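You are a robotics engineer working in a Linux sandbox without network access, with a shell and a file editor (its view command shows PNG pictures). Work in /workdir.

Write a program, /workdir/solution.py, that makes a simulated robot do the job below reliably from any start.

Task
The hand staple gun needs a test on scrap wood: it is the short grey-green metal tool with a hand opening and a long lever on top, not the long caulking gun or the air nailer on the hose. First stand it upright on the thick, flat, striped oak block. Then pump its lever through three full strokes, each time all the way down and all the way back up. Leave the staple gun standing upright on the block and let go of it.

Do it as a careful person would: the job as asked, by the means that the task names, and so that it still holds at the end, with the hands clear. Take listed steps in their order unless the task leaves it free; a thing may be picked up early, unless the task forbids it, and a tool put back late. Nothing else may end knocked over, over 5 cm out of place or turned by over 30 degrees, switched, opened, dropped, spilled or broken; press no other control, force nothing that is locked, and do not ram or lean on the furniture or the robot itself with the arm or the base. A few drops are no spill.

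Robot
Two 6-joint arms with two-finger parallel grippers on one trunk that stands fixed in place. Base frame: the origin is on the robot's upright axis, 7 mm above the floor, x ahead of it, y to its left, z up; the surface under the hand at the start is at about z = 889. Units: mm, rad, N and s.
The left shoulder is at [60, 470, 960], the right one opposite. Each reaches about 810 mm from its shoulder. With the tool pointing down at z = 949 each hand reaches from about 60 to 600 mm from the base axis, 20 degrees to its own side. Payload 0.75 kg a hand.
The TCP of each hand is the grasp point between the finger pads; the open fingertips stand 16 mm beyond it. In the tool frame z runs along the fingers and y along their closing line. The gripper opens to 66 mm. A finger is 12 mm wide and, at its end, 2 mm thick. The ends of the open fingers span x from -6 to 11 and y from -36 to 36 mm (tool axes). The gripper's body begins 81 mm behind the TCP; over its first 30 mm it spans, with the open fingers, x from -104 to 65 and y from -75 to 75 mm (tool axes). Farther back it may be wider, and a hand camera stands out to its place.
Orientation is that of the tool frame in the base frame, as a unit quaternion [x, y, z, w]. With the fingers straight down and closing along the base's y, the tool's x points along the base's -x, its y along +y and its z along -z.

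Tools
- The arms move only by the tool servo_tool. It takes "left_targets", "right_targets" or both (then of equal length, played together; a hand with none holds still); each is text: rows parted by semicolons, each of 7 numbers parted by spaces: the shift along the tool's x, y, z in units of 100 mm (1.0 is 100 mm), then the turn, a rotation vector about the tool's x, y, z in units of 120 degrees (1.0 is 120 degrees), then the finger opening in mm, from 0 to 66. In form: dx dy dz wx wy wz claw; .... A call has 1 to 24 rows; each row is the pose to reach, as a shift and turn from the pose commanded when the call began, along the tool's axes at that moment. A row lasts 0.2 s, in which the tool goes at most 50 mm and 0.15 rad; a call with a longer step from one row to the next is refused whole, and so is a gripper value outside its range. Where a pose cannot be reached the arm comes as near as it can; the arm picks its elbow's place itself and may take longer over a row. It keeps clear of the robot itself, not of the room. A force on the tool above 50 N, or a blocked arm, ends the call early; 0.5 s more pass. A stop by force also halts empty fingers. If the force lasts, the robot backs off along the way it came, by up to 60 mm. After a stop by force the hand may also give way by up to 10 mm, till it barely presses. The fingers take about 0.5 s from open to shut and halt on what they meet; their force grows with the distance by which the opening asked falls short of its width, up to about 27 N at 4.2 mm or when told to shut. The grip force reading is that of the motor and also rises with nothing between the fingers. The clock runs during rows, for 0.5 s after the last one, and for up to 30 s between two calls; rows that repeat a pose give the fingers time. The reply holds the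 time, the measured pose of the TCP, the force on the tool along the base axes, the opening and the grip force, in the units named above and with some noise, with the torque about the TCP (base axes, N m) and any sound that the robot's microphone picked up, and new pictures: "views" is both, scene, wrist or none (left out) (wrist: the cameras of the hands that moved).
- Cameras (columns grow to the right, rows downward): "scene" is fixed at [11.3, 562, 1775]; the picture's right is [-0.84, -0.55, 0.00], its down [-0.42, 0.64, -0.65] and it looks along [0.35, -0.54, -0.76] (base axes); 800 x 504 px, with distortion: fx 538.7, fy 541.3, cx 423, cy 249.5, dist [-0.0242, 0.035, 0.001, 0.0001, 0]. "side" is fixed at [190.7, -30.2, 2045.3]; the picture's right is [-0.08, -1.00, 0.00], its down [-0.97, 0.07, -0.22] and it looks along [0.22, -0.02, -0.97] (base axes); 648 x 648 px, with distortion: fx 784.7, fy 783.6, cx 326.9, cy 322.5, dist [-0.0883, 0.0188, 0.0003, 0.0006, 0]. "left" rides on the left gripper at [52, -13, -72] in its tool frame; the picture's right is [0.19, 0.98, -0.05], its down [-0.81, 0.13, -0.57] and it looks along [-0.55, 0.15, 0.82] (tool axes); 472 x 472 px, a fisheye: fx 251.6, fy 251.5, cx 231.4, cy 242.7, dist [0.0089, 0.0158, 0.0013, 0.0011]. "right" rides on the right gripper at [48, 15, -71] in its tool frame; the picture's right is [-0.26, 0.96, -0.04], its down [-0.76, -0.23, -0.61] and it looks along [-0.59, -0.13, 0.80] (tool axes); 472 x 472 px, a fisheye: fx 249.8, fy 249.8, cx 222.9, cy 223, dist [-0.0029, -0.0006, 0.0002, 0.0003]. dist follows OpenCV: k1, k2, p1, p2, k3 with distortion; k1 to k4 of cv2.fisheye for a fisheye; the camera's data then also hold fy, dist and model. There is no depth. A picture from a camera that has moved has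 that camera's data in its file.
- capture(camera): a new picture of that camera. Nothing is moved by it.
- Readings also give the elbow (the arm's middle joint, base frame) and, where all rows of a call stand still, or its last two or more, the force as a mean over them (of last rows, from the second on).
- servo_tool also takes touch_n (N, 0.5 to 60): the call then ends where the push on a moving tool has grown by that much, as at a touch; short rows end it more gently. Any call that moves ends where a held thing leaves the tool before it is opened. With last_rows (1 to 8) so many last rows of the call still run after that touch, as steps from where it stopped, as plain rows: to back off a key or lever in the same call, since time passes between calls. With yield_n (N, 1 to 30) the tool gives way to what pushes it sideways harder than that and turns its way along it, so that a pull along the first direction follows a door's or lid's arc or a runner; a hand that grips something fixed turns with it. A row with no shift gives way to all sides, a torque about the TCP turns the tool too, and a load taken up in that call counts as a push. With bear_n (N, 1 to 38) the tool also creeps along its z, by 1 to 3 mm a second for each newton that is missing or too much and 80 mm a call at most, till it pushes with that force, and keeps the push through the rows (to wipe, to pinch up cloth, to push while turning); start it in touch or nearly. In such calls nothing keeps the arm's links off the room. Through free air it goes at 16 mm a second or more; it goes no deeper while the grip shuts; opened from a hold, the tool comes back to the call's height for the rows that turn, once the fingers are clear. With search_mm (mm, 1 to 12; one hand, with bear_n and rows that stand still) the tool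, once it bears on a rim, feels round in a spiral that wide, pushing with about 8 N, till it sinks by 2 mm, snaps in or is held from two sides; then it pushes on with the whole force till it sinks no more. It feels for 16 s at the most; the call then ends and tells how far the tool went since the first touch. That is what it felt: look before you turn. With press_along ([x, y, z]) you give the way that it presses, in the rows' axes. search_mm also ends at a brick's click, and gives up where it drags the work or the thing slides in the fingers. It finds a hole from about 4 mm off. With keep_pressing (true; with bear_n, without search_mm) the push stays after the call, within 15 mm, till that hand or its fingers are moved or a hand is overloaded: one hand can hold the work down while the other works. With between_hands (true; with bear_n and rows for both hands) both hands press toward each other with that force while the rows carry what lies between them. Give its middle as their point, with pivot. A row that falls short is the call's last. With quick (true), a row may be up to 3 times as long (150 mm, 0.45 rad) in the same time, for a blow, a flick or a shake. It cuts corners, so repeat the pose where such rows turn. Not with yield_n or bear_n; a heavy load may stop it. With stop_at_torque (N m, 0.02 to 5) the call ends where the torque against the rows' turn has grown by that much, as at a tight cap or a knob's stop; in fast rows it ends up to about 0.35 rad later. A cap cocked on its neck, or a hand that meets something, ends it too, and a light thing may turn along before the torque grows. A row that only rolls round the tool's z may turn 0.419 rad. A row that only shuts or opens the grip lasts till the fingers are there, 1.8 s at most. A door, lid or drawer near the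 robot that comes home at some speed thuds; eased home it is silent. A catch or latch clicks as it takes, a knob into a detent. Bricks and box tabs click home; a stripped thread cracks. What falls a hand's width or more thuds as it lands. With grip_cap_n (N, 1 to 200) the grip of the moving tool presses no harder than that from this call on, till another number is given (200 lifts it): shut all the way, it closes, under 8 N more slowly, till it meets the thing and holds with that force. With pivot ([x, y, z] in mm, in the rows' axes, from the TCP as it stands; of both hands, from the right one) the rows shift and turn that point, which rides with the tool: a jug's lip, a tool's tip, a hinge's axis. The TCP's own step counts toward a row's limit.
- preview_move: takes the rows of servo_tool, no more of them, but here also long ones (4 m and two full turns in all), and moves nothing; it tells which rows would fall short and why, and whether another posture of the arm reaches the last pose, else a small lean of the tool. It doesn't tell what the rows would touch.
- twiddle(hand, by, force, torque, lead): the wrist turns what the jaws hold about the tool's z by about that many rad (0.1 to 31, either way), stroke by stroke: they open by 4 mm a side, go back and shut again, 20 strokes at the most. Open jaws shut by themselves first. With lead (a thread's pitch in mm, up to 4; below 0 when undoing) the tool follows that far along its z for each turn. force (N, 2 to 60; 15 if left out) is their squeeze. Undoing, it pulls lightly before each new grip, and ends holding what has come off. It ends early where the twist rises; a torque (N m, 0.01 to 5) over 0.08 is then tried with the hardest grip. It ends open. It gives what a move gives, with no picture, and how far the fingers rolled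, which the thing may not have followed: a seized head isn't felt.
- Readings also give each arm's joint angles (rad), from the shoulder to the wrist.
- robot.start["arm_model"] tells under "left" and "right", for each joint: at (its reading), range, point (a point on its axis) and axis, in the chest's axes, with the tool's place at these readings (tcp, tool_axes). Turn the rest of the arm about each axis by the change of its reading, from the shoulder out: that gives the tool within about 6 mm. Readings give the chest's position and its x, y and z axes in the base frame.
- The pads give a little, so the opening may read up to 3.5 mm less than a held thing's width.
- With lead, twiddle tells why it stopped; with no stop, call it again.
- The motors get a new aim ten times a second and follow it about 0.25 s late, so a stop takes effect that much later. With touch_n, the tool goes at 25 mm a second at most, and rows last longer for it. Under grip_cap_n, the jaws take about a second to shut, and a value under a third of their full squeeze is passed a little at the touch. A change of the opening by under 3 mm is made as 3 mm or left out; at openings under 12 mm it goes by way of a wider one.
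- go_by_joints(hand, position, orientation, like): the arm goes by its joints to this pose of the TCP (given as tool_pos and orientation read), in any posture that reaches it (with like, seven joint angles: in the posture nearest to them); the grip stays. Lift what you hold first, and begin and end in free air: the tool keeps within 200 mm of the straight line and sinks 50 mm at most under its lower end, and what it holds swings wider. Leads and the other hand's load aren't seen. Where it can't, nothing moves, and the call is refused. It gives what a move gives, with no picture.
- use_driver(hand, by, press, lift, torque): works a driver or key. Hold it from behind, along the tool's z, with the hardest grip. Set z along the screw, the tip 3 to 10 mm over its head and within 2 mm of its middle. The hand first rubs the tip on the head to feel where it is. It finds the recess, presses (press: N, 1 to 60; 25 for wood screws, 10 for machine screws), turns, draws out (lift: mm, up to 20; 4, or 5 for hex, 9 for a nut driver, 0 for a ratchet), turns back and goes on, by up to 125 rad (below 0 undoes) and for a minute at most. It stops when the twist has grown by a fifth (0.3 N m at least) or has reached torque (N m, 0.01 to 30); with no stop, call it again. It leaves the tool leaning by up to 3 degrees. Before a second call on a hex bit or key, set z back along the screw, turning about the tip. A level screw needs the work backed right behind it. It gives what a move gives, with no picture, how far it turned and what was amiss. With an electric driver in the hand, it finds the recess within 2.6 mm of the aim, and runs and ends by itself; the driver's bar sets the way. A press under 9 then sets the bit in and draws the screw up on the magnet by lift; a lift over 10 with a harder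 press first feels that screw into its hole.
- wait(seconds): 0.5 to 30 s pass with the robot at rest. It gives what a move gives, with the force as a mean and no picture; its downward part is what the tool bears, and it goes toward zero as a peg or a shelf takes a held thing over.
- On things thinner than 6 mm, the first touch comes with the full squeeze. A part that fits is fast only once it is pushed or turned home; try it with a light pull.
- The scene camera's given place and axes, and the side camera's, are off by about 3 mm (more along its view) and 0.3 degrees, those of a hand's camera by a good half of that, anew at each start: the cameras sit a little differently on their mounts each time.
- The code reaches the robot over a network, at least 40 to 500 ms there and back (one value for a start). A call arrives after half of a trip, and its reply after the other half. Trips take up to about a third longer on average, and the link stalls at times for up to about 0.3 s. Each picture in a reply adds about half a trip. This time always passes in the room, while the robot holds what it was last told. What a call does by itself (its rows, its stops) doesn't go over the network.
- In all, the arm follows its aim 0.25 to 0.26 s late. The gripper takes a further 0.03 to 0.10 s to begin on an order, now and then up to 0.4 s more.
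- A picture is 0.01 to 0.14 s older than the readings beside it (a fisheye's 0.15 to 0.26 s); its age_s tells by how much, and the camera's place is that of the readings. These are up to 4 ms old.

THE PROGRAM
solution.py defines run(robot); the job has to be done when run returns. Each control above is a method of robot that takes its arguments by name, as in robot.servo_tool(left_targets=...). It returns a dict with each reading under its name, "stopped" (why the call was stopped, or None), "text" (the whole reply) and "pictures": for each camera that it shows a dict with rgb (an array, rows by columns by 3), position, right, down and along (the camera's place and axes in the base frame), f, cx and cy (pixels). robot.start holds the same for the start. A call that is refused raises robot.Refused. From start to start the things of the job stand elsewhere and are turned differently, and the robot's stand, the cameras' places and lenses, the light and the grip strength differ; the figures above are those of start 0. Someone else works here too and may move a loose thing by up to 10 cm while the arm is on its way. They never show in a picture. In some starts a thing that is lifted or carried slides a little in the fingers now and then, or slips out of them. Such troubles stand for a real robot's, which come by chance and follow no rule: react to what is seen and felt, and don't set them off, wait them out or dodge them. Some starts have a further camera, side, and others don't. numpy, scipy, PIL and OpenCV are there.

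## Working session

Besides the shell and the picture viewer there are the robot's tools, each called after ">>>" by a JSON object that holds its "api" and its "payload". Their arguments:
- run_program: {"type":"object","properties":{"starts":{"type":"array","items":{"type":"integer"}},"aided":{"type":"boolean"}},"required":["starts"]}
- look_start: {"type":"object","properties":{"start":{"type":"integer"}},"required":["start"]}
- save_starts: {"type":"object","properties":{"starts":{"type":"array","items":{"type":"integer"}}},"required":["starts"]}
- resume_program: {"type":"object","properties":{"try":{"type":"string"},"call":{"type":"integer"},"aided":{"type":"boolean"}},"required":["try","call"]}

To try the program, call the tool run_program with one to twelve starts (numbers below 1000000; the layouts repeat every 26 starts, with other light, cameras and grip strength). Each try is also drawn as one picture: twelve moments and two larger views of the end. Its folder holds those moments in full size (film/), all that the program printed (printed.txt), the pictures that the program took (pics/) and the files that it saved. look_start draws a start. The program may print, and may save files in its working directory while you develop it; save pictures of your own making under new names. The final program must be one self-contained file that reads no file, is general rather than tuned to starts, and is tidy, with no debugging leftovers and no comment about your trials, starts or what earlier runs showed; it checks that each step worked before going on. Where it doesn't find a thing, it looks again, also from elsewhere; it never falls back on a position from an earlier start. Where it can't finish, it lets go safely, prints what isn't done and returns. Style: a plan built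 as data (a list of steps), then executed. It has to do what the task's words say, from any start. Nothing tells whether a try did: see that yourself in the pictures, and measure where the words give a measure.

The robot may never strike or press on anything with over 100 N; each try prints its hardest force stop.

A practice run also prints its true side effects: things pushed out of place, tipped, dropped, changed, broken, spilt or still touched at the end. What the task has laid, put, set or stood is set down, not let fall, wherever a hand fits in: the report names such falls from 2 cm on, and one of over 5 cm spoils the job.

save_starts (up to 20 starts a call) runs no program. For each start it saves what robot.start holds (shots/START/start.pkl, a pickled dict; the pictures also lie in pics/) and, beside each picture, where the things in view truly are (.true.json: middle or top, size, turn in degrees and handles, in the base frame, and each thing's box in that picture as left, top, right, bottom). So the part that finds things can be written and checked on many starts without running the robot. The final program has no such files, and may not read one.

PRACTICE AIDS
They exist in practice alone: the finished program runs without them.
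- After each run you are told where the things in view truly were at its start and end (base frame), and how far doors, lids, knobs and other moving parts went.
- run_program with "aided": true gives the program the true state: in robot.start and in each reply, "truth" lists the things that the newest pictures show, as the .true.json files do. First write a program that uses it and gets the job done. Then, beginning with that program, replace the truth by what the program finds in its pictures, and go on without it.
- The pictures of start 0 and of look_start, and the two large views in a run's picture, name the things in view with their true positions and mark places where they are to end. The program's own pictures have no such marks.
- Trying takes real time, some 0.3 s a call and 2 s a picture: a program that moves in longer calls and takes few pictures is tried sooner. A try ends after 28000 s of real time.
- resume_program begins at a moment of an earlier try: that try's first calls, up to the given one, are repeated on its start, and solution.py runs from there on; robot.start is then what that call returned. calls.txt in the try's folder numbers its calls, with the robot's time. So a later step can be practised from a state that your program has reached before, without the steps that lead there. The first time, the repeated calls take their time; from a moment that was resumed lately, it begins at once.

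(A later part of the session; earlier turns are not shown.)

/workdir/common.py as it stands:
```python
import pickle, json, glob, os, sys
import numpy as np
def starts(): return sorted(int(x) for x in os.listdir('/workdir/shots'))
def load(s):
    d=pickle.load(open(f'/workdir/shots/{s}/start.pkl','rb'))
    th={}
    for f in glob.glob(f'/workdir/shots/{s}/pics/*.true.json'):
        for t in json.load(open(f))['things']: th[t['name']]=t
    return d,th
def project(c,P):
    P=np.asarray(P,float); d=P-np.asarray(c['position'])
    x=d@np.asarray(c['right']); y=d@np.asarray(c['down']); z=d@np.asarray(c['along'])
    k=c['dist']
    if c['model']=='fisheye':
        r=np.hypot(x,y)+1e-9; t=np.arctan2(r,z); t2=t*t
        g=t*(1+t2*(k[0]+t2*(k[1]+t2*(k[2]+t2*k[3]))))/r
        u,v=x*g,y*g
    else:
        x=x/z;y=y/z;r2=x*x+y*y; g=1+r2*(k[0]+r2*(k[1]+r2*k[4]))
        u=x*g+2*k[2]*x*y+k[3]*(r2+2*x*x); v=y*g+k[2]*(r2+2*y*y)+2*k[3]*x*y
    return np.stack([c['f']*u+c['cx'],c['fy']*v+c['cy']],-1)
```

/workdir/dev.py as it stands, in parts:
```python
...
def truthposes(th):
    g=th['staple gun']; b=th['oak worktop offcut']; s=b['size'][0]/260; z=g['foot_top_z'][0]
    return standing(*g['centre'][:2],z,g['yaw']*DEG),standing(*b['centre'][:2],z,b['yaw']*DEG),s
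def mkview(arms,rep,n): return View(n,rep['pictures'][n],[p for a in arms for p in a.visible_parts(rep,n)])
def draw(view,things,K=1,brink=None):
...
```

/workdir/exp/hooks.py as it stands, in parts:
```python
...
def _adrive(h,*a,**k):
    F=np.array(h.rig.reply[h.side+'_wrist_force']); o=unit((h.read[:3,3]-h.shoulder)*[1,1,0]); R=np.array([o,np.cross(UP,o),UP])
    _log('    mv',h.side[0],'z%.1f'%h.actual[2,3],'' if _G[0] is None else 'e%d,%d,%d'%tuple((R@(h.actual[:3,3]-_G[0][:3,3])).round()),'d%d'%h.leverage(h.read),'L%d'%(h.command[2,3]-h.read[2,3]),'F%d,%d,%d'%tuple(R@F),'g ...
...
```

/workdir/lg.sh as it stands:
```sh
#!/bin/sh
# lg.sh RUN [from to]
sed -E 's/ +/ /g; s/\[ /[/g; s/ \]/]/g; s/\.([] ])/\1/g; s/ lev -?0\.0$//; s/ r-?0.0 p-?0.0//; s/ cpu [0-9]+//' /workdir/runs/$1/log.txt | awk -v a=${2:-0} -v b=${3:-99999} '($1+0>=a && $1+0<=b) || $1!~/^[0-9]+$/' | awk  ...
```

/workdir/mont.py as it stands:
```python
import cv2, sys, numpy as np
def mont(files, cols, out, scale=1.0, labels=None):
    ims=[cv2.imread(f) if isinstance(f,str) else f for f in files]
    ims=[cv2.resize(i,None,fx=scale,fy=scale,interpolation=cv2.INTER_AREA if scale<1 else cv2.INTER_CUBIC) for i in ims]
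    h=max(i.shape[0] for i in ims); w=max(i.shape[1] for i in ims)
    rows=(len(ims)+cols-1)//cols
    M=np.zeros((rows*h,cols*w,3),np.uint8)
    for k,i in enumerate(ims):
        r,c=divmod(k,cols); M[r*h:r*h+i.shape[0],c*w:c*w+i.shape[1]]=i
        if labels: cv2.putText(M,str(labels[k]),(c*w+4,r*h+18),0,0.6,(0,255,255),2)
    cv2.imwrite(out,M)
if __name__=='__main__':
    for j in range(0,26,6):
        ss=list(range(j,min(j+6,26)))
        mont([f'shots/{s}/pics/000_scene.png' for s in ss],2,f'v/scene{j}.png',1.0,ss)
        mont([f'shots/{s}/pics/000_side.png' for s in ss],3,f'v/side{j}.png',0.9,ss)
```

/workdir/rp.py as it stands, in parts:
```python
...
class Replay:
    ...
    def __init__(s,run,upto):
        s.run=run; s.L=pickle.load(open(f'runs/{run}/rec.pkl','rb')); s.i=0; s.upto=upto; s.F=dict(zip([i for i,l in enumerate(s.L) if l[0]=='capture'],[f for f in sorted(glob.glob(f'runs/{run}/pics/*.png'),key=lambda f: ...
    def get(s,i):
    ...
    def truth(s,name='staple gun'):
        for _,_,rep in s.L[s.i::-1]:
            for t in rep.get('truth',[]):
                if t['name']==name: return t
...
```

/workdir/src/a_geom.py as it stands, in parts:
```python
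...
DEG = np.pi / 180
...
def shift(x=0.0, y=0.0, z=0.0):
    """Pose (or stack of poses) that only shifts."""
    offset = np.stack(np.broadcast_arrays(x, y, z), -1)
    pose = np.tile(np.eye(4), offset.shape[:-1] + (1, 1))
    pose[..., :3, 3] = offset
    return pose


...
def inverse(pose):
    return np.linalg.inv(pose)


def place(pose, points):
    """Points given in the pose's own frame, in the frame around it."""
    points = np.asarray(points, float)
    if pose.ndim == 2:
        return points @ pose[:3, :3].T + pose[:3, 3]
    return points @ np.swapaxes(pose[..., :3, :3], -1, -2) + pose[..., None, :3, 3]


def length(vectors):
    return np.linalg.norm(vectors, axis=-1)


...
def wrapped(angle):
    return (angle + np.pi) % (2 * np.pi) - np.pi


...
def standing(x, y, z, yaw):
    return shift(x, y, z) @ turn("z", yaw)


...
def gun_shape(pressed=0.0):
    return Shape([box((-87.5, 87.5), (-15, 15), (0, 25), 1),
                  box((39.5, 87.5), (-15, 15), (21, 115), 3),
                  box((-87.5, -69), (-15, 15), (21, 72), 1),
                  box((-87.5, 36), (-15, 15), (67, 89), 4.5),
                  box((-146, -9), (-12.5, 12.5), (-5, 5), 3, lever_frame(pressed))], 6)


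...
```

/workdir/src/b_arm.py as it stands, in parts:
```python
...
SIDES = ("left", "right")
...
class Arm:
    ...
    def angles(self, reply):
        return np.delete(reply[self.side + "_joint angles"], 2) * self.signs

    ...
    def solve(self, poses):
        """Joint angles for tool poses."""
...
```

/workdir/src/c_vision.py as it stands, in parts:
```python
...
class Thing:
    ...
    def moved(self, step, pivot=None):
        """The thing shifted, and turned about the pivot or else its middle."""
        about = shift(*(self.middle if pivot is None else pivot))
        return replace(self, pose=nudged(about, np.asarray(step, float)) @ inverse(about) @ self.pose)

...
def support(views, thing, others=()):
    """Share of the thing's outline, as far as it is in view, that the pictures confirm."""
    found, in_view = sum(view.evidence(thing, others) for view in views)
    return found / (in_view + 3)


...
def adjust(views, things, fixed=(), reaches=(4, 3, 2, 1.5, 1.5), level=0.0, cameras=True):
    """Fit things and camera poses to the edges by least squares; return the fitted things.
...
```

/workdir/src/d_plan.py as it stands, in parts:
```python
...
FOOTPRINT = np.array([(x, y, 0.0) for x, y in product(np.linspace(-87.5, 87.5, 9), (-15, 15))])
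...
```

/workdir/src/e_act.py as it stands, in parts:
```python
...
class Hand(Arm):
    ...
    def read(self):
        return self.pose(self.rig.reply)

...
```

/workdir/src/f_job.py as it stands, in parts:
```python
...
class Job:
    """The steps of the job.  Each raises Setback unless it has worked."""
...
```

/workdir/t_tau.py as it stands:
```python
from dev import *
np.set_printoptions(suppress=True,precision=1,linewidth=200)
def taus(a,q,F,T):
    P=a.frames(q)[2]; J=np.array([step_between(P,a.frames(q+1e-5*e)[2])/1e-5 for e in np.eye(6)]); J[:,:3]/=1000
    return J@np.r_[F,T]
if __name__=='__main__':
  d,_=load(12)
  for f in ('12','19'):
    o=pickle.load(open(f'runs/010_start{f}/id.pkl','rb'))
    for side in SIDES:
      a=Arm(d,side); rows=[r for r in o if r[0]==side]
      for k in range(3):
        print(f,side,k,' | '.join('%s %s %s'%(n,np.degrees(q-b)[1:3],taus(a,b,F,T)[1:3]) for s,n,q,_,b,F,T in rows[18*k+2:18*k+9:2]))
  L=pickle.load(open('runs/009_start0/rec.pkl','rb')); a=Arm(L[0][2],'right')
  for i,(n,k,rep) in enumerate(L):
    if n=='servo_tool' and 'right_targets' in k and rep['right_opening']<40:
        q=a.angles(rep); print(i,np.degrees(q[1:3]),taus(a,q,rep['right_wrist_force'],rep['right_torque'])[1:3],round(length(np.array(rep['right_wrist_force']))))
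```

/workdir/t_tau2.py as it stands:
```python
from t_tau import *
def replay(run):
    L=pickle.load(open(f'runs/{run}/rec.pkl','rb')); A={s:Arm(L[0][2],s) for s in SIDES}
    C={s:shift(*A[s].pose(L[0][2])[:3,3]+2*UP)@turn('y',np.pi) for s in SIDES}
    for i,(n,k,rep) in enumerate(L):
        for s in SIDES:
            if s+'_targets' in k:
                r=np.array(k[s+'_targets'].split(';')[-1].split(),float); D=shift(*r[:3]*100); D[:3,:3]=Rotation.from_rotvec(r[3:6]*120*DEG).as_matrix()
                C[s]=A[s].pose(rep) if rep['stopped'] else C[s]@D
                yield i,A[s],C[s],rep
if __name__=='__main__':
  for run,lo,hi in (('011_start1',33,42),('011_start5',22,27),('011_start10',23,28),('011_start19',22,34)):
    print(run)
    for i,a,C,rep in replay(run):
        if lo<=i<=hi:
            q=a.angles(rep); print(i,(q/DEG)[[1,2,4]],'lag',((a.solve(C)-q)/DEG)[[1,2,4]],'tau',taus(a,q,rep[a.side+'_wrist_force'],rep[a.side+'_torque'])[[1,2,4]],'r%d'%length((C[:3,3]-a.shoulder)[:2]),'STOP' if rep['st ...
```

>>> {"api": "run_program", "payload": {"starts": [2,5,6,7,10,11,12,13], "aided": true}}

```text
start 2: the program ran to its end; ended at 234 s after 208 calls; force stops 0; side effects: none; picture: runs/019_start2/film.png
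truly, at the start (base frame, mm): staple gun middle [515.0, 303.0, 849.0], turned -96.0 degrees; oak worktop offcut middle [451.0, -31.0, 813.0], turned 107.0 degrees; staple gun lever middle [518.0, 329.0, 920.0], turned to -0.0 degrees (shut 0.0, open 24.0); nozzle cap middle [477.0, 433.0, 820.0], turned -2.0 degrees
truly, at the end (base frame, mm): staple gun middle [453.0, -29.0, 884.0], turned 146.0 degrees; oak worktop offcut middle [451.0, -31.0, 813.0], turned 107.0 degrees; staple gun lever middle [474.0, -43.0, 955.0], turned to -0.0 degrees (shut 0.0, open 24.0)
truly, parts that move: staple gun lever turns from 0 (shut) to 24 (open) degrees: -0 at the start, -0 to 24 on the way, -0 at the end; work light battery release button slides from 0 (shut) to 3 (open) mm: -0 at the start, -0 to -0 on the way, -0 at the end; marking bench drawer slides from 0 (shut) to 297 (open) mm: 0 at the start, 0 to 0 on the way, 0 at the end; caulking gun trigger turns from 0 (shut) to 24 (open) degrees: -0 at the start, -0 to -0 on the way, -0 at the end; nailer safety nose slides from 0 (shut) to 7 (open) mm: -0 at the start, -0 to -0 on the way, -0 at the end; iron heat dial turns from 0 (shut) to 270 (open) degrees: 0 at the start, 0 to 0 on the way, 0 at the end; nailer trigger slides from 0 (shut) to 6 (open) mm: -0 at the start, -0 to -0 on the way, -0 at the end; nailer magazine slides from 0 (shut) to 102 (open) mm: 0 at the start, 0 to 0 on the way, 0 at the end

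start 5: the program ran to its end; ended at 261 s after 243 calls; force stops 0; side effects: none; picture: runs/019_start5/film.png
truly, at the start (base frame, mm): staple gun middle [512.0, 160.0, 839.0], turned 138.0 degrees; oak worktop offcut middle [452.0, -217.0, 803.0], turned 95.0 degrees; staple gun lever middle [531.0, 142.0, 911.0], turned to -0.0 degrees (shut 0.0, open 24.0); caulking gun rod middle [320.0, 656.0, 810.0], slid to 0.0 (shut 0.0, open 127.0); caulking gun trigger middle [451.0, 620.0, 802.0], turned to -0.0 degrees (shut 0.0, open 24.0); caulking gun middle [508.0, 538.0, 805.0], turned 47.0 degrees; backsplash mock-up middle [381.0, 963.0, 834.0], turned -86.0 degrees; nailer safety nose middle [603.0, -140.0, 814.0], slid to -0.0 (shut 0.0, open 8.0)
truly, at the end (base frame, mm): staple gun middle [458.0, -217.0, 875.0], turned 59.0 degrees; oak worktop offcut middle [452.0, -217.0, 803.0], turned 95.0 degrees; staple gun lever middle [445.0, -239.0, 947.0], turned to -0.0 degrees (shut 0.0, open 24.0)
truly, parts that move: staple gun lever turns from 0 (shut) to 24 (open) degrees: -0 at the start, -0 to 24 on the way, -0 at the end; caulking gun rod slides from 0 (shut) to 127 (open) mm: 0 at the start, 0 to 0 on the way, 0 at the end; caulking gun trigger turns from 0 (shut) to 24 (open) degrees: -0 at the start, -0 to -0 on the way, -0 at the end; nailer safety nose slides from 0 (shut) to 8 (open) mm: -0 at the start, -0 to -0 on the way, -0 at the end; marking bench drawer slides from 0 (shut) to 301 (open) mm: 0 at the start, 0 to 0 on the way, 0 at the end; nailer trigger slides from 0 (shut) to 7 (open) mm: -0 at the start, -0 to -0 on the way, -0 at the end; nailer magazine slides from 0 (shut) to 103 (open) mm: 0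 at the start, 0 to 0 on the way, 0 at the end; nailer magazine catch slides from 0 (shut) to 3 (open) mm: -0 at the start, -0 to -0 on the way, -0 at the end

start 6: the program ran to its end; ended at 211 s after 192 calls; force stops 0; side effects: none; picture: runs/019_start6/film.png
truly, at the start (base frame, mm): staple gun middle [535.0, 210.0, 969.0], turned 152.0 degrees; oak worktop offcut middle [436.0, -141.0, 932.0], turned -100.0 degrees; staple gun lever middle [559.0, 197.0, 1044.0], turned to -0.0 degrees (shut 0.0, open 24.0); caulking gun middle [562.0, 600.0, 934.0], turned 28.0 degrees; nozzle cap middle [597.0, 430.0, 940.0], turned 27.0 degrees; caulking gun rod middle [419.0, 781.0, 939.0], slid to 0.0 (shut 0.0, open 132.0); caulking gun trigger middle [535.0, 700.0, 931.0], turned to -0.0 degrees (shut 0.0, open 24.0)
truly, at the end (base frame, mm): staple gun middle [430.0, -108.0, 1007.0], turned 117.0 degrees; oak worktop offcut middle [436.0, -141.0, 932.0], turned -100.0 degrees; staple gun lever middle [442.0, -132.0, 1081.0], turned to -0.0 degrees (shut 0.0, open 24.0)
truly, parts that move: staple gun lever turns from 0 (shut) to 24 (open) degrees: -0 at the start, -0 to 24 on the way, -0 at the end; caulking gun rod slides from 0 (shut) to 132 (open) mm: 0 at the start, 0 to 0 on the way, 0 at the end; caulking gun trigger turns from 0 (shut) to 24 (open) degrees: -0 at the start, -0 to -0 on the way, -0 at the end; nailer safety nose slides from 0 (shut) to 8 (open) mm: -0 at the start, -0 to -0 on the way, -0 at the end; marking bench drawer slides from 0 (shut) to 312 (open) mm: 0 at the start, 0 to 0 on the way, 0 at the end; nailer trigger slides from 0 (shut) to 7 (open) mm: -0 at the start, -0 to -0 on the way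, -0 at the end; nailer magazine slides from 0 (shut) to 107 (open) mm: 0 at the start, 0 to 0 on the way, 0 at the end; nailer magazine catch slides from 0 (shut) to 3 (open) mm: -0 at the start, -0 to -0 on the way, -0 at the end

start 7: the program ran to its end; ended at 637 s after 413 calls; force stops 0; side effects: none; picture: runs/019_start7/film.png
truly, at the start (base frame, mm): staple gun middle [470.0, 102.0, 1026.0], turned 26.0 degrees; oak worktop offcut middle [440.0, -208.0, 985.0], turned -120.0 degrees; staple gun lever middle [444.0, 89.0, 1108.0], turned to -0.0 degrees (shut 0.0, open 24.0); caulking gun middle [626.0, 512.0, 988.0], turned 2.0 degrees; nailer magazine middle [640.0, -398.0, 1008.0], slid to 0.0 (shut 0.0, open 117.0); nailer magazine catch middle [678.0, -468.0, 1008.0], slid to -0.0 (shut 0.0, open 3.0); nailer safety nose middle [613.0, -253.0, 997.0], slid to -0.0 (shut 0.0, open 9.0); caulking gun trigger middle [647.0, 623.0, 985.0], turned to -0.0 degrees (shut 0.0, open 24.0); caulking gun rod middle [570.0, 757.0, 993.0], slid to 0.0 (shut 0.0, open 144.0)
truly, at the end (base frame, mm): staple gun middle [445.0, -215.0, 1067.0], turned -156.0 degrees; oak worktop offcut middle [440.0, -208.0, 985.0], turned -120.0 degrees; staple gun lever middle [472.0, -203.0, 1148.0], turned to -0.0 degrees (shut 0.0, open 24.0); nozzle cap middle [581.0, 327.0, 994.0], turned 2.0 degrees; nailer magazine middle [640.0, -398.0, 1008.0], slid to 0.0 (shut 0.0, open 117.0)
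truly, parts that move: staple gun lever turns from 0 (shut) to 24 (open) degrees: -0 at the start, -0 to 24 on the way, -0 at the end; nailer magazine slides from 0 (shut) to 117 (open) mm: 0 at the start, 0 to 0 on the way, 0 at the end; nailer magazine catch slides from 0 (shut) to 3 (open) mm: -0 at the start, -0 to -0 on the way, -0 at the end; nailer safety nose slides from 0 (shut) to 9 (open) mm: -0 at the start, -0 to -0 on the way, -0 at the end; caulking gun trigger turns from 0 (shut) to 24 (open) degrees: -0 at the start, -0 to -0 on the way, -0 at the end; caulking gun rod slides from 0 (shut) to 144 (open) mm: 0 at the start, 0 to 0 on the way, 0 at the end; marking bench drawer slides from 0 (shut) to 341 (open) mm: 0 at the start, 0 to 0 on the way, 0 at the end; nailer trigger slides from 0 (shut) to 7 (open) mm: -0 at the start, -0 to -0 on the way, -0 at the end
144 right 11 (right hand): the held thing left t / 144 set_down gun is not in the hand / 295 press_down the lever did not go all the way

start 10: the program ran to its end; ended at 345 s after 276 calls; force stops 0; side effects: none; picture: runs/019_start10/film.png
truly, at the start (base frame, mm): staple gun middle [467.0, 116.0, 982.0], turned -32.0 degrees; oak worktop offcut middle [441.0, -256.0, 940.0], turned -111.0 degrees; staple gun lever middle [442.0, 132.0, 1064.0], turned to -0.0 degrees (shut 0.0, open 24.0); caulking gun middle [645.0, 588.0, 942.0], turned 18.0 degrees; nozzle cap middle [653.0, 396.0, 949.0], turned 18.0 degrees; nailer magazine middle [673.0, -353.0, 963.0], slid to 0.0 (shut 0.0, open 118.0)
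truly, at the end (base frame, mm): staple gun middle [413.0, -239.0, 1023.0], turned -110.0 degrees; oak worktop offcut middle [441.0, -256.0, 940.0], turned -111.0 degrees; staple gun lever middle [423.0, -211.0, 1105.0], turned to -0.0 degrees (shut 0.0, open 24.0)
truly, parts that move: staple gun lever turns from 0 (shut) to 24 (open) degrees: -0 at the start, -0 to 24 on the way, -0 at the end; nailer magazine slides from 0 (shut) to 118 (open) mm: 0 at the start, 0 to 0 on the way, 0 at the end; caulking gun rod slides from 0 (shut) to 145 (open) mm: 0 at the start, 0 to 0 on the way, 0 at the end; nailer safety nose slides from 0 (shut) to 9 (open) mm: -0 at the start, -0 to -0 on the way, -0 at the end; marking bench drawer slides from 0 (shut) to 344 (open) mm: 0 at the start, 0 to 0 on the way, 0 at the end; nailer trigger slides from 0 (shut) to 8 (open) mm: -0 at the start, -0 to -0 on the way, -0 at the end; nailer magazine catch slides from 0 (shut) to 3 (open) mm: -0 at the start, -0 to -0 on the way, -0 at the end; air coupler collar slides from 0 (shut) to 6 (open) mm: -0 at the start, -0 to -0 on the way, -0 at the end

start 11: the program ran to its end; ended at 268 s after 255 calls; force stops 0; side effects: none; picture: runs/019_start11/film.png
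truly, at the start (base frame, mm): staple gun middle [620.0, 208.0, 920.0], turned 88.0 degrees; oak worktop offcut middle [503.0, -86.0, 884.0], turned -94.0 degrees; staple gun lever middle [620.0, 182.0, 991.0], turned to -0.0 degrees (shut 0.0, open 24.0); nozzle cap middle [612.0, 366.0, 891.0], turned 24.0 degrees
truly, at the end (base frame, mm): staple gun middle [508.0, -68.0, 955.0], turned 124.0 degrees; oak worktop offcut middle [503.0, -86.0, 884.0], turned -94.0 degrees; staple gun lever middle [522.0, -90.0, 1026.0], turned to -0.0 degrees (shut 0.0, open 24.0)
truly, parts that move: staple gun lever turns from 0 (shut) to 24 (open) degrees: -0 at the start, -0 to 24 on the way, -0 at the end; caulking gun rod slides from 0 (shut) to 126 (open) mm: 0 at the start, 0 to 0 on the way, 0 at the end; iron heat dial turns from 0 (shut) to 270 (open) degrees: 0 at the start, 0 to 0 on the way, 0 at the end; caulking gun trigger turns from 0 (shut) to 24 (open) degrees: -0 at the start, -0 to -0 on the way, -0 at the end; marking bench drawer slides from 0 (shut) to 298 (open) mm: 0 at the start, 0 to 0 on the way, 0 at the end; nailer safety nose slides from 0 (shut) to 7 (open) mm: -0 at the start, -0 to -0 on the way, -0 at the end; nailer trigger slides from 0 (shut) to 7 (open) mm: -0 at the start, -0 to -0 on the way, -0 at the end; nailer magazine slides from 0 (shut) to 103 (open) mm: 0 at the start, 0 to 0 on the way, 0 at the end

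start 12: the program ran to its end; ended at 339 s after 242 calls; force stops 1, the hardest at 50 N; side effects: none; picture: runs/019_start12/film.png
truly, at the start (base frame, mm): staple gun middle [616.0, 242.0, 927.0], turned 108.0 degrees; oak worktop offcut middle [483.0, -125.0, 887.0], turned 53.0 degrees; staple gun lever middle [625.0, 214.0, 1007.0], turned to -0.0 degrees (shut 0.0, open 24.0)
truly, at the end (base frame, mm): staple gun middle [461.0, -102.0, 967.0], turned 52.0 degrees; oak worktop offcut middle [483.0, -125.0, 887.0], turned 53.0 degrees; staple gun lever middle [444.0, -124.0, 1047.0], turned to -0.0 degrees (shut 0.0, open 24.0)
truly, parts that move: staple gun lever turns from 0 (shut) to 24 (open) degrees: -0 at the start, -0 to 24 on the way, -0 at the end; marking bench drawer slides from 0 (shut) to 335 (open) mm: 47.8 at the start, 47.8 to 47.8 on the way, 47.8 at the end; nailer safety nose slides from 0 (shut) to 8 (open) mm: -0 at the start, -0 to -0 on the way, -0 at the end; nailer trigger slides from 0 (shut) to 7 (open) mm: -0 at the start, -0 to -0 on the way, -0 at the end; nailer magazine slides from 0 (shut) to 115 (open) mm: 0 at the start, 0 to 0 on the way, 0 at the end; nailer magazine catch slides from 0 (shut) to 3 (open) mm: -0 at the start, -0 to -0 on the way, -0 at the end
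226 right 2 (right 50 N (the readings are f

start 13: the program ran to its end; ended at 296 s after 235 calls; force stops 2, the hardest at 50 N; side effects: none; picture: runs/019_start13/film.png
truly, at the start (base frame, mm): staple gun middle [490.0, 433.0, 1055.0], turned 178.0 degrees; oak worktop offcut middle [449.0, -65.0, 1014.0], turned 100.0 degrees; staple gun lever middle [519.0, 432.0, 1135.0], turned to -0.0 degrees (shut 0.0, open 24.0); nozzle cap middle [579.0, 623.0, 1022.0], turned 40.0 degrees; caulking gun middle [501.0, 794.0, 1016.0], turned 40.0 degrees; plywood shelf middle [710.0, 478.0, 1064.0], turned -93.0 degrees; shelf cradle middle [710.0, 478.0, 1028.0], turned -93.0 degrees
truly, at the end (base frame, mm): staple gun middle [426.0, -76.0, 1094.0], turned 102.0 degrees; oak worktop offcut middle [449.0, -65.0, 1014.0], turned 100.0 degrees; staple gun lever middle [432.0, -104.0, 1175.0], turned to -0.0 degrees (shut 0.0, open 24.0); nozzle cap middle [579.0, 623.0, 1022.0], turned 40.0 degrees
truly, parts that move: staple gun lever turns from 0 (shut) to 24 (open) degrees: -0 at the start, -0 to 24 on the way, -0 at the end; caulking gun rod slides from 0 (shut) to 142 (open) mm: 0 at the start, 0 to 0 on the way, 0 at the end; caulking gun trigger turns from 0 (shut) to 24 (open) degrees: -0 at the start, -0 to -0 on the way, -0 at the end; marking bench drawer slides from 0 (shut) to 336 (open) mm: 0 at the start, 0 to 0 on the way, 0 at the end; nailer safety nose slides from 0 (shut) to 8 (open) mm: -0 at the start, -0 to -0 on the way, -0 at the end; nailer trigger slides from 0 (shut) to 7 (open) mm: -0 at the start, -0 to -0 on the way, -0 at the end; nailer magazine slides from 0 (shut) to 115 (open) mm: 0 at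 the start, 0 to 0 on the way, 0 at the end; nailer magazine catch slides from 0 (shut) to 3 (open) mm: -0 at the start, -0 to -0 on the way, -0 at the end
148 right 1 (right 50 N (the readings are f / 157 right 1 (right 50 N (the readings are f
```

```bash
cd /workdir; mkdir -p old/src_v3 && cp src/*.py old/src_v3/; cat > chk.py <<'E'
from dev import *
import re
for pat in sys.argv[1:]:
  for d in sorted(glob.glob('runs/'+pat),key=lambda d:(d[:8],int(d.split('start')[1]))):
    L=pickle.load(open(d+'/rec.pkl','rb')); T={}; peaks=[]; cur=0; tilt=0; hi=0; Fm=0; moved=[]; last={}
    for i,(n,k,rep) in enumerate(L):
        for t in rep.get('truth',[]):
            o=T.get(t['name'])
            if o and 'lever' not in t['name'] and length(np.subtract(o['centre'],t['centre']))>6 and (t['name']!='staple gun' or min(last['left_opening'],last['right_opening'],rep.get('left_opening',66),rep.get('right_opening',66))>60): moved.append((i,t['name'][:12],round(length(np.subtract(o['centre'],t['centre'])))))
            T[t['name']]=t
        if 'left_opening' in rep: last=rep
        if 'staple gun lever' not in T: continue
        a=T['staple gun lever']['now']; g=T['staple gun']
        if a>20 and n!='capture': Fm=max(Fm,*[length(rep[s+'_wrist_force']) for s in SIDES])
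        cur=max(cur,a)
        if a<0.3:
            if cur>4: peaks.append(cur)
            cur=0
        tilt=max(tilt,g.get('tilt',0))
        if 'oak worktop offcut' in T: hi=max(hi,g['foot_top_z'][0]-T['oak worktop offcut']['foot_top_z'][0])
    if not T: print(d,'no truth'); continue
    b=T['oak worktop offcut']; G=standing(*g['centre'][:2],0,g['yaw']*DEG); B=standing(*b['centre'][:2],0,b['yaw']*DEG)
    m=(np.array(b['size'][:2])/2-np.abs(place(inverse(B)@G,FOOTPRINT*g['size'][0]/175)[:,:2])).min()
    log=open(d+'/log.txt').read()
    print(d[5:],'t%d'%last['time_s'],'peaks',peaks,'F%d'%Fm,'margin %d'%m,'tilt end %d max %d'%(g.get('tilt',0),tilt),'hi %d'%hi,'takes',log.count('STEP take'),'surveys',log.count('STEP get_clear'),'side' if 'side' in L[0][2]['pictures'] else '',moved or '')
E
python chk.py '017*' '019*'; ./lg.sh 019_start7 137 160 | sed -E 's/ sup .* blk/ blk/; s/skew \[[^]]*\]//' | cut -c1-170;  ./lg.sh 019_start7 272 296 | cut -c1-190
```

```text
017_start1 t316 peaks [24.0, 24.0, 24.0] F45 margin 34 tilt end 0 max 6 hi 63 takes 2 surveys 1 side 
017_start2 t561 peaks [] F0 margin -52 tilt end 55 max 55 hi 45 takes 1 surveys 7 side [(81, 'staple gun', 30)]
017_start3 t239 peaks [24.0, 24.0, 24.0] F47 margin 5 tilt end 0 max 2 hi 51 takes 1 surveys 1 side 
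017_start4 t319 peaks [24.0, 24.0, 24.0] F36 margin 23 tilt end 0 max 3 hi 62 takes 2 surveys 1 side 
019_start2 t233 peaks [24.0, 24.0, 24.0] F45 margin 28 tilt end 0 max 6 hi 50 takes 1 surveys 1 side [(133, 'worktop samp', 123)]
019_start5 t260 peaks [24.0, 24.0, 24.0] F46 margin 28 tilt end 0 max 5 hi 55 takes 2 surveys 1 side 
019_start6 t210 peaks [24.0, 20.4, 24.0] F43 margin 17 tilt end 0 max 5 hi 52 takes 1 surveys 1 side 
019_start7 t634 peaks [20.5, 24.0, 24.0, 24.0] F48 margin 31 tilt end 0 max 8 hi 64 takes 4 surveys 3 side 
019_start10 t343 peaks [24.0, 24.0, 24.0] F40 margin 39 tilt end 0 max 3 hi 61 takes 2 surveys 1 side [(149, 'worktop samp', 142), (150, 'worktop samp', 142), (150, 'worktop samp', 142), (151, 'worktop samp', 142), (151, 'worktop samp', 142), (152, 'worktop samp', 142), (152, 'worktop samp', 142), (153, 'worktop samp', 142), (153, 'worktop samp', 142), (154, 'worktop samp', 142), (154, 'worktop samp', 142), (155, 'worktop samp', 142), (155, 'worktop samp', 142), (156, 'worktop samp', 142), (156, 'worktop samp', 142), (157, 'worktop samp', 142), (157, 'worktop samp', 142), (158, 'worktop samp', 142), (158, 'worktop samp', 142), (159, 'worktop samp', 142), (159, 'worktop samp', 142), (160, 'worktop samp', 142), (160, 'worktop samp', 142), (161, 'worktop samp', 142), (161, 'worktop samp', 142), (162, 'worktop samp', 142), (162, 'worktop samp', 142), (163, 'worktop samp', 142), (163, 'worktop samp', 142), (189, 'worktop samp', 142)]
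019_start11 t267 peaks [24.0, 24.0, 24.0] F42 margin 28 tilt end 0 max 12 hi 50 takes 2 surveys 1 side 
019_start12 t336 peaks [22.3, 24.0, 24.0] F46 margin 39 tilt end 0 max 3 hi 54 takes 2 surveys 1 side [(118, 'screwdriver', 42), (126, 'screwdriver', 42), (127, 'screwdriver', 42), (127, 'screwdriver', 42), (128, 'screwdriver', 42), (128, 'screwdriver', 42), (129, 'screwdriver', 42), (129, 'screwdriver', 42), (130, 'screwdriver', 42), (130, 'screwdriver', 42), (131, 'screwdriver', 42), (131, 'screwdriver', 42), (132, 'screwdriver', 42), (132, 'screwdriver', 42), (133, 'screwdriver', 42), (133, 'screwdriver', 42), (134, 'screwdriver', 42), (134, 'screwdriver', 42), (135, 'screwdriver', 42), (135, 'screwdriver', 42), (136, 'screwdriver', 42), (136, 'screwdriver', 42), (137, 'screwdriver', 42), (137, 'screwdriver', 42), (138, 'screwdriver', 42), (138, 'screwdriver', 42), (139, 'screwdriver', 42), (139, 'screwdriver', 42)]
019_start13 t294 peaks [24.0, 24.0, 24.0] F45 margin 37 tilt end 0 max 9 hi 49 takes 1 surveys 1 side 
137 look [395.9 29.5 964.5] y-155.6 r-0.7 p0.3 err [-2.1 0.6 -1.6] -0.6 blk 0.92 lv0  | T [398 28 1027] y-155.0 t2
137 STEP lift_over [453.2 -179.8 1005.3 144]
138 mv r z1139.9 e-2,0,-4 d211 L25 F-26,-6,-20 g27 | T [395 24 1055] y-156.0 t1
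143 look [393.9 25.8 993.3] y-156.7 r0.5 p-0.8 err [-0.6 1.7 -0.8] -0.7 blk 0.91 lv0  | T [395 25 1055] y-156.0 t1
144 !! SETBACK in drive the right arm did not get there: stopped in row 11 (right hand): the held thing left the tool; the commanded pose is now the measu
144 mv r z1165.4 e0,3,0 d194 L0 F7,1,4 g0 | T [409 -18 1026] y-170.0 t0
144 STEP get_clear
144 STEP set_down
144 !! SETBACK in set_down the staple gun is not in the hand
144 STEP let_go
145 mv r z1164.2 d194 L1 F-12,-3,-9 g66 
150 look [407 -15.9 965.3] y-171.1 err [-2 2.1 0.2] -1.1 blk 0.92 lv0  
151 mv r z1174.7 e-4,-2,11 d187 L-3 F-23,-7,-13 g66 
152 mv r z1170.4 e-4,-3,12 d188 L-9 F-2,-1,2 g66 
153 mv r z1166.1 e-4,-2,13 d188 L-10 F4,1,8 g66 
154 mv r z1217.5 e-5,-2,11 d158 L-4 F-25,-7,-18 g66 
156 mv r z1305.4 e-4,-6,5 d233 L0 F9,0,15 g66 
157 mv l z1220.5 e1,-3,1 d252 L4 F9,0,13 g66 
158 mv r z1219.2 e3,-2,-1 d255 L5 F11,1,12 g66 
275 look [431.8 -215.1 1005.3] y-156.0 err [-1.2 3.9 -0.8] -0.0 sup sc0.84/102 si0.62/46 le0.82/22 ri0.77/32 blk 0.91 lv0 skew [3.2 7 -6.4 -2.6 -0.6 0.5] | T [433 -219 1067] y-156.0 t0
275 STEP press_down
276 mv r z1190.9 e-2,1,1 d208 L21 F24,0,16 g0 
276 STEP bear_down
277 mv r z1182.8 e-1,0,2 d217 L19 F23,1,15 g0 
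278 mv r z1182.9 e-2,0,10 d220 L9 F20,1,18 g0 
279 mv r z1181.6 e-3,0,9 d221 L0 F0,0,2 g0 | T [433 -219 1067] y-156.0 t0 lev 0.5
280 mv r z1178.7 e-3,0,7 d221 L-6 F-10,0,-1 g0 | T [433 -219 1067] y-156.0 t0 lev 1.7
281 mv r z1173.7 e-2,0,5 d221 L-11 F3,0,16 g0 | T [433 -219 1067] y-156.0 t0 lev 4.0
282 mv r z1167.4 e-1,0,4 d224 L-14 F2,1,19 g0 | T [433 -219 1067] y-156.0 t0 lev 7.0
283 mv r z1160.4 e0,0,3 d226 L-17 F4,0,22 g0 | T [434 -219 1067] y-156.0 t0 lev 10.3
284 mv r z1153.7 e0,0,3 d229 L-20 F5,0,25 g0 | T [435 -218 1067] y-156.0 t0 lev 13.4
285 mv r z1146.8 e1,0,3 d231 L-23 F8,0,29 g0 | T [435 -218 1067] y-156.0 t0 lev 16.5
286 mv r z1139.1 e1,0,2 d235 L-26 F13,0,33 g0 | T [435 -218 1067] y-156.0 t0 lev 20.1
287 mv r z1138.7 e0,0,3 d235 L-28 F4,0,27 g0 | T [435 -218 1067] y-156.0 t0 lev 20.3
288 mv r z1138.5 e0,0,3 d235 L-31 F-1,1,22 g0 | T [435 -218 1067] y-156.0 t0 lev 20.4
289 mv r z1138.4 e0,0,3 d235 L-34 F-1,1,22 g0 | T [435 -218 1067] y-156.0 t0 lev 20.5
290 mv r z1138.3 e0,0,3 d235 L-36 F-2,0,20 g0 
295 look [434.5 -213.4 1005.3] y-155.9 err [-0.5 4.6 -0.8] 0.1 sup sc0.74/77 si0.60/46 le0.83/22 ri0.78/26 blk 0.92 lv20 skew [6.3 8.6 -9.8 -2.5 -1 1.4] 
295 !! SETBACK in press_down the lever did not go all the way down
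295 STEP get_clear
296 mv r z1220.7 e-1,-1,-2 d171 L7 F-24,0,-21 g0 | T [441 -215 1067] y-156.0 t0
```

```bash
cd /workdir && sed -i "s/if o and 'lever' not in t\['name'\]/if o and t['name'] in ('staple gun','oak worktop offcut','plywood shelf','shelf cradle','nozzle cap','caulking gun','brad nailer')/" chk.py; ./lg.sh 019_start7 135 136| cut -c1-150; cat runs/01[679]*/log.txt | grep " look" | sed -E 's/.* lv(-?[0-9]+) .* lev (.*)/\1 \2/' | awk '{print $1, int($2+0.5)}' | sort | uniq -c | tr '\n' ';'; echo;  ./lg.sh 019_start11 | grep -B4 -A6 " t1[0-9]" | sed -E 's/ sup .* blk/ blk/; s/skew \[[^]]*\]//' | cut -c1-150 | head -40; ./lg.sh 019_start13 145 158 | cut -c1-130
```

```text
     12 -2 0;      1 -4 0;    311 0 0;      8 0 1;      2 0 2;      1 16 16;      1 2 2;      1 20 21;      1 22 20;      1 22 22;      9 24 24;      5 28 0;
78 mv l z982.8 e1,4,6 d207 L11 F20,8,6 g24 
79 mv l z982.2 e2,4,11 d207 L1 F12,5,9 g24 
84 look [588.4 209.5 870.4] y96.1 r0.0 p0.5 err [3.4 -0.1 3.5] -0.9 blk 0.96 lv0  
84 STEP lift_over [506.2 -67.9 906.2 121.5]
85 mv l z1032.0 e1,2,-3 d190 L34 F-19,-5,-13 g24 | T [597 198 965] y96.0 t12
90 look [601.3 187.3 914.6] y96.0 r-0.5 p12.0 err [2.7 0.2 1.5] -0.0 blk 0.95 lv0  
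91 mv l z1046.8 e-1,2,-6 d185 L26 F-2,0,-4 g24 | T [594 126 978] y103.0 t11
92 mv l z1053.7 e1,3,-6 d183 L41 F-17,-3,-15 g24 | T [596 127 984] y103.0 t11
97 look [600.8 118 935.1] y102.6 r-0.3 p10.9 err [2.3 0.8 3.2] -0.4 blk 0.96 lv0  
98 mv l z1049.9 e-3,1,-10 d185 L32 F4,0,-4 g24 | T [572 44 979] y110.0 t10
103 look [577.8 36 930.4] y109.8 r-0.3 p10.3 err [2.3 0.9 3.6] -0.2 blk 0.94 lv0  
104 mv l z1052.1 e-3,0,-8 d183 L31 F2,0,-3 g24 | T [541 -17 980] y117.0 t10
109 look [548.1 -23.5 932.5] y115.6 r-0.6 p9.7 err [2.7 1.4 4.8] -1.4 blk 0.93 lv0  
110 mv l z1053.8 e-2,2,-5 d168 L32 F-35,0,-15 g24 | T [515 -70 981] y124.0 t11
115 look [523.1 -75.2 933.6] y122.7 r-1.1 p10.0 err [2.3 3.1 5.9] -1.3 blk 0.94 lv0  | T [515 -71 980] y124.0 t11
115 STEP lower [506.9 -67.9 1018.5 -58.5]
116 mv l z1040.0 e-2,2,-3 d172 L28 F13,0,1 g24 | T [513 -68 967] y124.0 t8
117 mv l z1029.6 e-2,1,-4 d176 L29 F13,0,1 g24 | T [509 -62 957] y124.0 t2
118 mv l z1027.4 e0,2,1 d176 L24 F26,0,5 g24 | T [509 -62 955] y124.0 t1
119 mv l z1027.2 e0,2,7 d178 L18 F25,0,7 g24 
120 mv l z1026.7 e1,3,13 d178 L5 F21,1,11 g24 | T [510 -63 955] y124.0 t0
145 mv r z1162.0 e0,0,1 d240 L-37 F7,1,33 g0 | T [423 -70 1094] y102.0 t0 lev 23.8
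146 mv r z1161.2 e0,0,2 d240 L-40 F9,1,42 g0 | T [423 -70 1094] y102.0 t0 lev 24.0
147 mv r z1161.2 e0,0,3 d240 L-43 F7,1,40 g0 
148 !! SETBACK in drive the right arm did not get there: stopped in row 1 (right hand): the force on the tool passed its limit at 
148 mv r z1182.1 e-2,0,24 d239 L0 F-3,-1,9 g2 | T [422 -70 1094] y101.0 t0 lev 14.5
149 mv r z1182.1 e-3,-1,10 d234 L-9 F-10,0,6 g1 | T [421 -70 1095] y101.0 t1 lev 14.7
150 mv r z1177.2 e-1,-2,5 d234 L-14 F-11,0,10 g1 | T [422 -70 1094] y101.0 t0 lev 16.8
151 mv r z1173.8 e-1,-2,7 d235 L-21 F0,-3,27 g1 | T [422 -70 1094] y101.0 t0 lev 18.4
152 mv r z1164.1 e0,-1,0 d238 L-21 F3,-2,32 g1 | T [422 -68 1094] y102.0 t0 lev 22.7
153 mv r z1162.5 e0,0,1 d239 L-23 F2,-4,32 g1 | T [422 -67 1094] y102.0 t0 lev 23.4
154 mv r z1161.8 e0,0,2 d239 L-25 F-1,-2,28 g1 | T [422 -67 1094] y102.0 t0 lev 23.8
155 mv r z1161.2 e2,0,2 d240 L-27 F12,0,42 g1 | T [423 -66 1094] y102.0 t0 lev 24.0
156 mv r z1161.1 e1,0,3 d240 L-30 F5,-2,36 g1 
157 !! SETBACK in drive the right arm did not get there: stopped in row 1 (right hand): the force on the tool passed its limit at 
157 mv r z1181.5 e-3,0,23 d239 L0 F0,0,11 g0 | T [422 -67 1094] y102.0 t0 lev 14.8
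158 mv r z1181.8 e-3,1,10 d234 L-10 F-10,0,6 g0 | T [421 -68 1095] y101.0 t0 lev 14.9
```

```bash
cd /workdir && python - <<'E'
s=open('t_tau2.py').read()
s=s.replace("        for s in SIDES:\n            if s+'_targets' in k:","        if n=='go_by_joints':\n            D=shift(*k['position']); D[:3,:3]=Rotation.from_quat(k['orientation']).as_matrix(); C[k['hand']]=D\n        for s in SIDES:\n            if s+'_targets' in k:")
open('t_tau2.py','w').write(s)
E
python - <<'E'
from t_tau2 import *
for run in ('019_start2','019_start5','019_start7','019_start13','017_start3'):
  for side in SIDES:
    X=[];Y=[]
    for i,a,C,rep in replay(run):
        if i>10 and a.side==side and not rep['stopped']:
            q=a.angles(rep); X.append(wrapped(a.solve(C)-q)); Y.append(taus(a,q,rep[a.side+'_wrist_force'],rep[a.side+'_torque']))
    X=np.array(X);Y=np.array(Y)
    if len(X)>40: print(run,side,len(X),np.array([np.polyfit(X[:,j],Y[:,j],1)[0] for j in range(6)]).round(),np.array([np.corrcoef(X[:,j],Y[:,j])[0,1] for j in range(6)]))
E
```

```text
019_start2 right 68 [-151. -189. -295.  -45.  -21.   -5.] [-1.  -1.  -0.9 -0.8 -0.1 -0.3]
019_start5 right 79 [-124. -153. -318.  -53.   59.   -8.] [-0.7 -0.9 -0.9 -0.8  0.2 -0.6]
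019_start7 right 157 [ -32. -161. -408.  -15.  -32.   -2.] [-0.2 -0.7 -0.9 -0.3 -0.1 -0.2]
019_start13 right 87 [ -93. -190. -461.  -27. -109.   -5.] [-0.7 -0.8 -0.8 -0.5 -0.4 -0.4]
017_start3 right 58 [ -87. -174. -293.  -23.   51.   -4.] [-0.4 -0.9 -0.8 -0.5  0.2 -0.4]
```

```bash
cd /workdir && cat t_tau.py | head -12; python - <<'E'
from t_tau2 import *
for run,lo,hi in (('019_start13',141,156),('019_start7',283,290)):
    for i,a,C,rep in replay(run):
        if lo<=i<=hi:
            q=a.angles(rep); print(i,(q/DEG)[[1,2,4]],'lag',((a.solve(C)-q)/DEG)[[1,2,4]],'tau',-taus(a,q,rep[a.side+'_wrist_force'],rep[a.side+'_torque'])[[1,2,4]],'F',round(length(rep[a.side+'_wrist_force'])),'M',length(rep[a.side+'_torque']).round(2))
E
```

```text
from dev import *
np.set_printoptions(suppress=True,precision=1,linewidth=200)
def taus(a,q,F,T):
    P=a.frames(q)[2]; J=np.array([step_between(P,a.frames(q+1e-5*e)[2])/1e-5 for e in np.eye(6)]); J[:,:3]/=1000
    return J@np.r_[F,T]
if __name__=='__main__':
  d,_=load(12)
  for f in ('12','19'):
    o=pickle.load(open(f'runs/010_start{f}/id.pkl','rb'))
    for side in SIDES:
      a=Arm(d,side); rows=[r for r in o if r[0]==side]
      for k in range(3):
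141 [ 5.2 71.4 67.7] lag [2.2 1.  1.3] tau [10.6  9.   2.9] F 21 M 0.45
142 [ 5.2 71.4 67.8] lag [2.5 1.  1.6] tau [10.9  8.9  2.7] F 21 M 0.48
143 [ 5.2 71.4 68.1] lag [2.8 1.  1.4] tau [10.8  8.3  2.4] F 20 M 0.53
144 [ 5.2 71.4 68.1] lag [2.9 1.4 1.1] tau [14.  13.3  4.8] F 32 M 0.25
145 [ 5.2 71.8 67.8] lag [3.  1.4 1.2] tau [14.8 14.1  4.7] F 35 M 0.39
146 [ 5.2 72.  67.5] lag [2.9 1.8 1. ] tau [18.5 17.7  6. ] F 43 M 0.46
147 [ 5.2 72.  67.5] lag [3.  2.2 0.7] tau [18.4 17.   5.7] F 41 M 0.32
148 [ 3.3 71.7 66.2] lag [ 0.   0.  -0.1] tau [5.6 4.  1. ] F 10 M 0.31
149 [ 4.7 69.  69.7] lag [ 1.2 -0.1  0.4] tau [ 6.   2.2 -0.5] F 13 M 0.55
150 [ 5.3 68.9 70. ] lag [ 1.7 -0.1  0.4] tau [ 8.   3.7 -0.1] F 15 M 0.56
151 [ 5.4 69.3 69.8] lag [ 1.9  0.7 -0.2] tau [13.3 10.8  2.8] F 28 M 0.39
152 [ 5.4 71.2 68.1] lag [ 1.9  0.7 -0.2] tau [14.8 13.   3.8] F 32 M 0.4
153 [ 5.4 71.5 67.8] lag [ 1.9  0.9 -0.2] tau [15.  13.   3.7] F 33 M 0.39
154 [ 5.4 71.6 67.7] lag [ 1.9  1.4 -0.5] tau [14.3 11.3  2.9] F 28 M 0.15
155 [ 5.3 71.9 67. ] lag [ 1.9  1.7 -0.3] tau [17.9 18.   6.5] F 44 M 0.44
156 [ 5.3 72.1 66.8] lag [2.2 1.6 0.2] tau [17.3 15.6  5.4] F 37 M 0.4
283 [ 9.1 65.7 68. ] lag [1.5 0.6 0. ] tau [10.1  9.1  3. ] F 23 M 0.47
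284 [ 9.2 66.9 66.7] lag [1.5 0.9 0.1] tau [11.8 10.5  3.4] F 26 M 0.51
285 [ 9.2 68.2 65.4] lag [1.6 1.3 0.1] tau [13.3 12.5  4.4] F 31 M 0.45
286 [ 8.8 70.4 63.5] lag [1.8 1.1 0.5] tau [14.4 14.8  5.8] F 36 M 0.54
287 [ 8.8 70.4 63.4] lag [2.1 1.1 0.8] tau [13.6 12.1  4.3] F 28 M 0.18
288 [ 8.8 70.5 63.4] lag [2.3 1.  1.1] tau [12.2  9.6  3. ] F 22 M 0.53
289 [ 8.8 70.5 63.4] lag [2.7 0.9 1.4] tau [12.3  9.5  2.8] F 22 M 0.47
290 [ 8.8 70.5 63.5] lag [2.9 1.  1.5] tau [11.5  8.6  2.5] F 20 M 0.5
```

```bash
cd /workdir; grep -H " look.* lev [12][0-9]" runs/01[79]*/log.txt | sed -E 's/runs.(.*).log.txt:([0-9]+) .* lv(-?[0-9]+) .* lev (.*)/\1 \2 \3 \4/' | tee v/lev.txt; cat > t_lev.py <<'E'
from rp import *
import copy
run_=sys.argv[1]; calls=[int(l.split()[1]) for l in open('v/lev.txt') if l.split()[0]==run_]
_l=Job.look
def look(j):
    _l(j); r=j.rig.robot
    if r.i in calls:
        V=list(j.rig.last_views.values()); [v.maps.clear() for v in V]
        pickle.dump((V,j.room,r.truth('staple gun lever')['now']),open(f'v/lev_{run_}_{r.i}.pkl','wb'))
Job.look=look
replay(run_,max(calls))
E
cut -d' ' -f1 v/lev.txt | uniq | xargs -P2 -n1 python t_lev.py; ls v/lev_*
```

```text
017_start4 162 24 24.0
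017_start4 191 24 24.0
017_start4 221 24 24.0
019_start10 203 24 24.0
019_start10 230 24 24.0
019_start10 261 24 24.0
019_start12 176 22 22.0
019_start6 152 22 19.9
019_start7 295 20 20.5
v/lev_019_start10_203.pkl
v/lev_019_start10_230.pkl
v/lev_019_start10_261.pkl
v/lev_019_start12_176.pkl
v/lev_019_start6_152.pkl
v/lev_019_start7_295.pklTraceback (most recent call last):
  File "/workdir/t_lev.py", line 11, in <module>
    replay(run_,max(calls))
    ~~~~~~^^^^^^^^^^^^^^^^^
  File "/workdir/rp.py", line 33, in replay
    try: run(r)
         ~~~^^^
  File "/workdir/src/f_job.py", line 342, in run
    job.survey()
    ~~~~~~~~~~^^
  File "/workdir/src/f_job.py", line 51, in survey
    views += self.rig.views(SIDES)
             ~~~~~~~~~~~~~~^^^^^^^
  File "/workdir/src/e_act.py", line 169, in views
    view = View(name, self.robot.capture(camera=name)["pictures"][name], parts)
                      ~~~~~~~~~~~~~~~~~~~~~~~~~~~~~~~~~~~~~~~~~~~^^^^^^
KeyError: 'left'
```

```bash
cd /workdir && head -20 runs/017_start4/calls.txt | tr '\n' ' '; cat > t_lev2.py <<'E'
from rp import *
for f in sorted(glob.glob('v/lev_*.pkl')):
    V,room,t=pickle.load(open(f,'rb')); A=np.arange(17,28.1,1); print(f[6:-4],t)
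    print('  plain',np.array([support(V,replace(room.gun,shape=gun_shape(a*DEG))) for a in A]))
    P=[v.pose for v in V]; out=[]
    for a in A:
        for v,p in zip(V,P): v.pose=p
        g,=adjust(V,[replace(room.gun,shape=gun_shape(a*DEG))],[room.block,*room.clutter],reaches=(3,2,1.5)); out.append(support(V,g)+0.5*support(V,room.block,[g])-0.45)
    print('  refit',np.array(out),A[np.argmax(out)])
E
time python t_lev2.py
```

```text
1 4.7 s servo_tool 2 8.8 s servo_tool 3 10.1 s wait 4 10.4 s capture 5 10.9 s capture 6 16.1 s servo_tool 7 17.1 s go_by_joints 8 22.0 s servo_tool 9 23.1 s go_by_joints 10 24.4 s wait 11 24.7 s capture 12 25.1 s capture 13 59.7 s servo_tool 14 61.0 s wait 15 61.4 s capture 16 61.8 s capture 17 62.3 s capture 18 62.8 s capture 19 64.6 s servo_tool 20 65.9 s wait 019_start10_203 24.0
  plain [0.7  0.73 0.72 0.73 0.72 0.71 0.76 0.8  0.74 0.68 0.65 0.66]
  refit [0.73 0.73 0.76 0.79 0.79 0.79 0.81 0.84 0.83 0.82 0.74 0.72] 24.0
019_start10_230 24.0
  plain [0.76 0.78 0.78 0.8  0.78 0.76 0.81 0.83 0.77 0.71 0.7  0.71]
  refit [0.76 0.79 0.77 0.78 0.78 0.8  0.83 0.83 0.81 0.8  0.69 0.71] 24.0
019_start10_261 24.0
  plain [0.77 0.78 0.8  0.79 0.77 0.79 0.82 0.82 0.77 0.73 0.72 0.73]
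  refit [0.81 0.81 0.8  0.8  0.79 0.81 0.83 0.82 0.8  0.74 0.72 0.72] 23.0
019_start12_176 22.0
  plain [0.74 0.74 0.75 0.75 0.76 0.77 0.78 0.77 0.75 0.74 0.74 0.74]
  refit [0.75 0.75 0.77 0.77 0.78 0.79 0.8  0.78 0.76 0.76 0.76 0.77] 23.0
019_start6_152 19.9
  plain [0.72 0.73 0.75 0.75 0.76 0.78 0.76 0.74 0.72 0.7  0.69 0.68]
  refit [0.74 0.78 0.77 0.77 0.75 0.75 0.73 0.73 0.7  0.68 0.67 0.65] 18.0
019_start7_295 20.5
  plain [0.75 0.76 0.78 0.78 0.78 0.77 0.77 0.76 0.74 0.74 0.72 0.71]
  refit [0.75 0.8  0.82 0.84 0.83 0.81 0.78 0.77 0.77 0.76 0.75 0.72] 20.0
real	0m5.510s
user	0m5.386s
sys	0m0.092s
```

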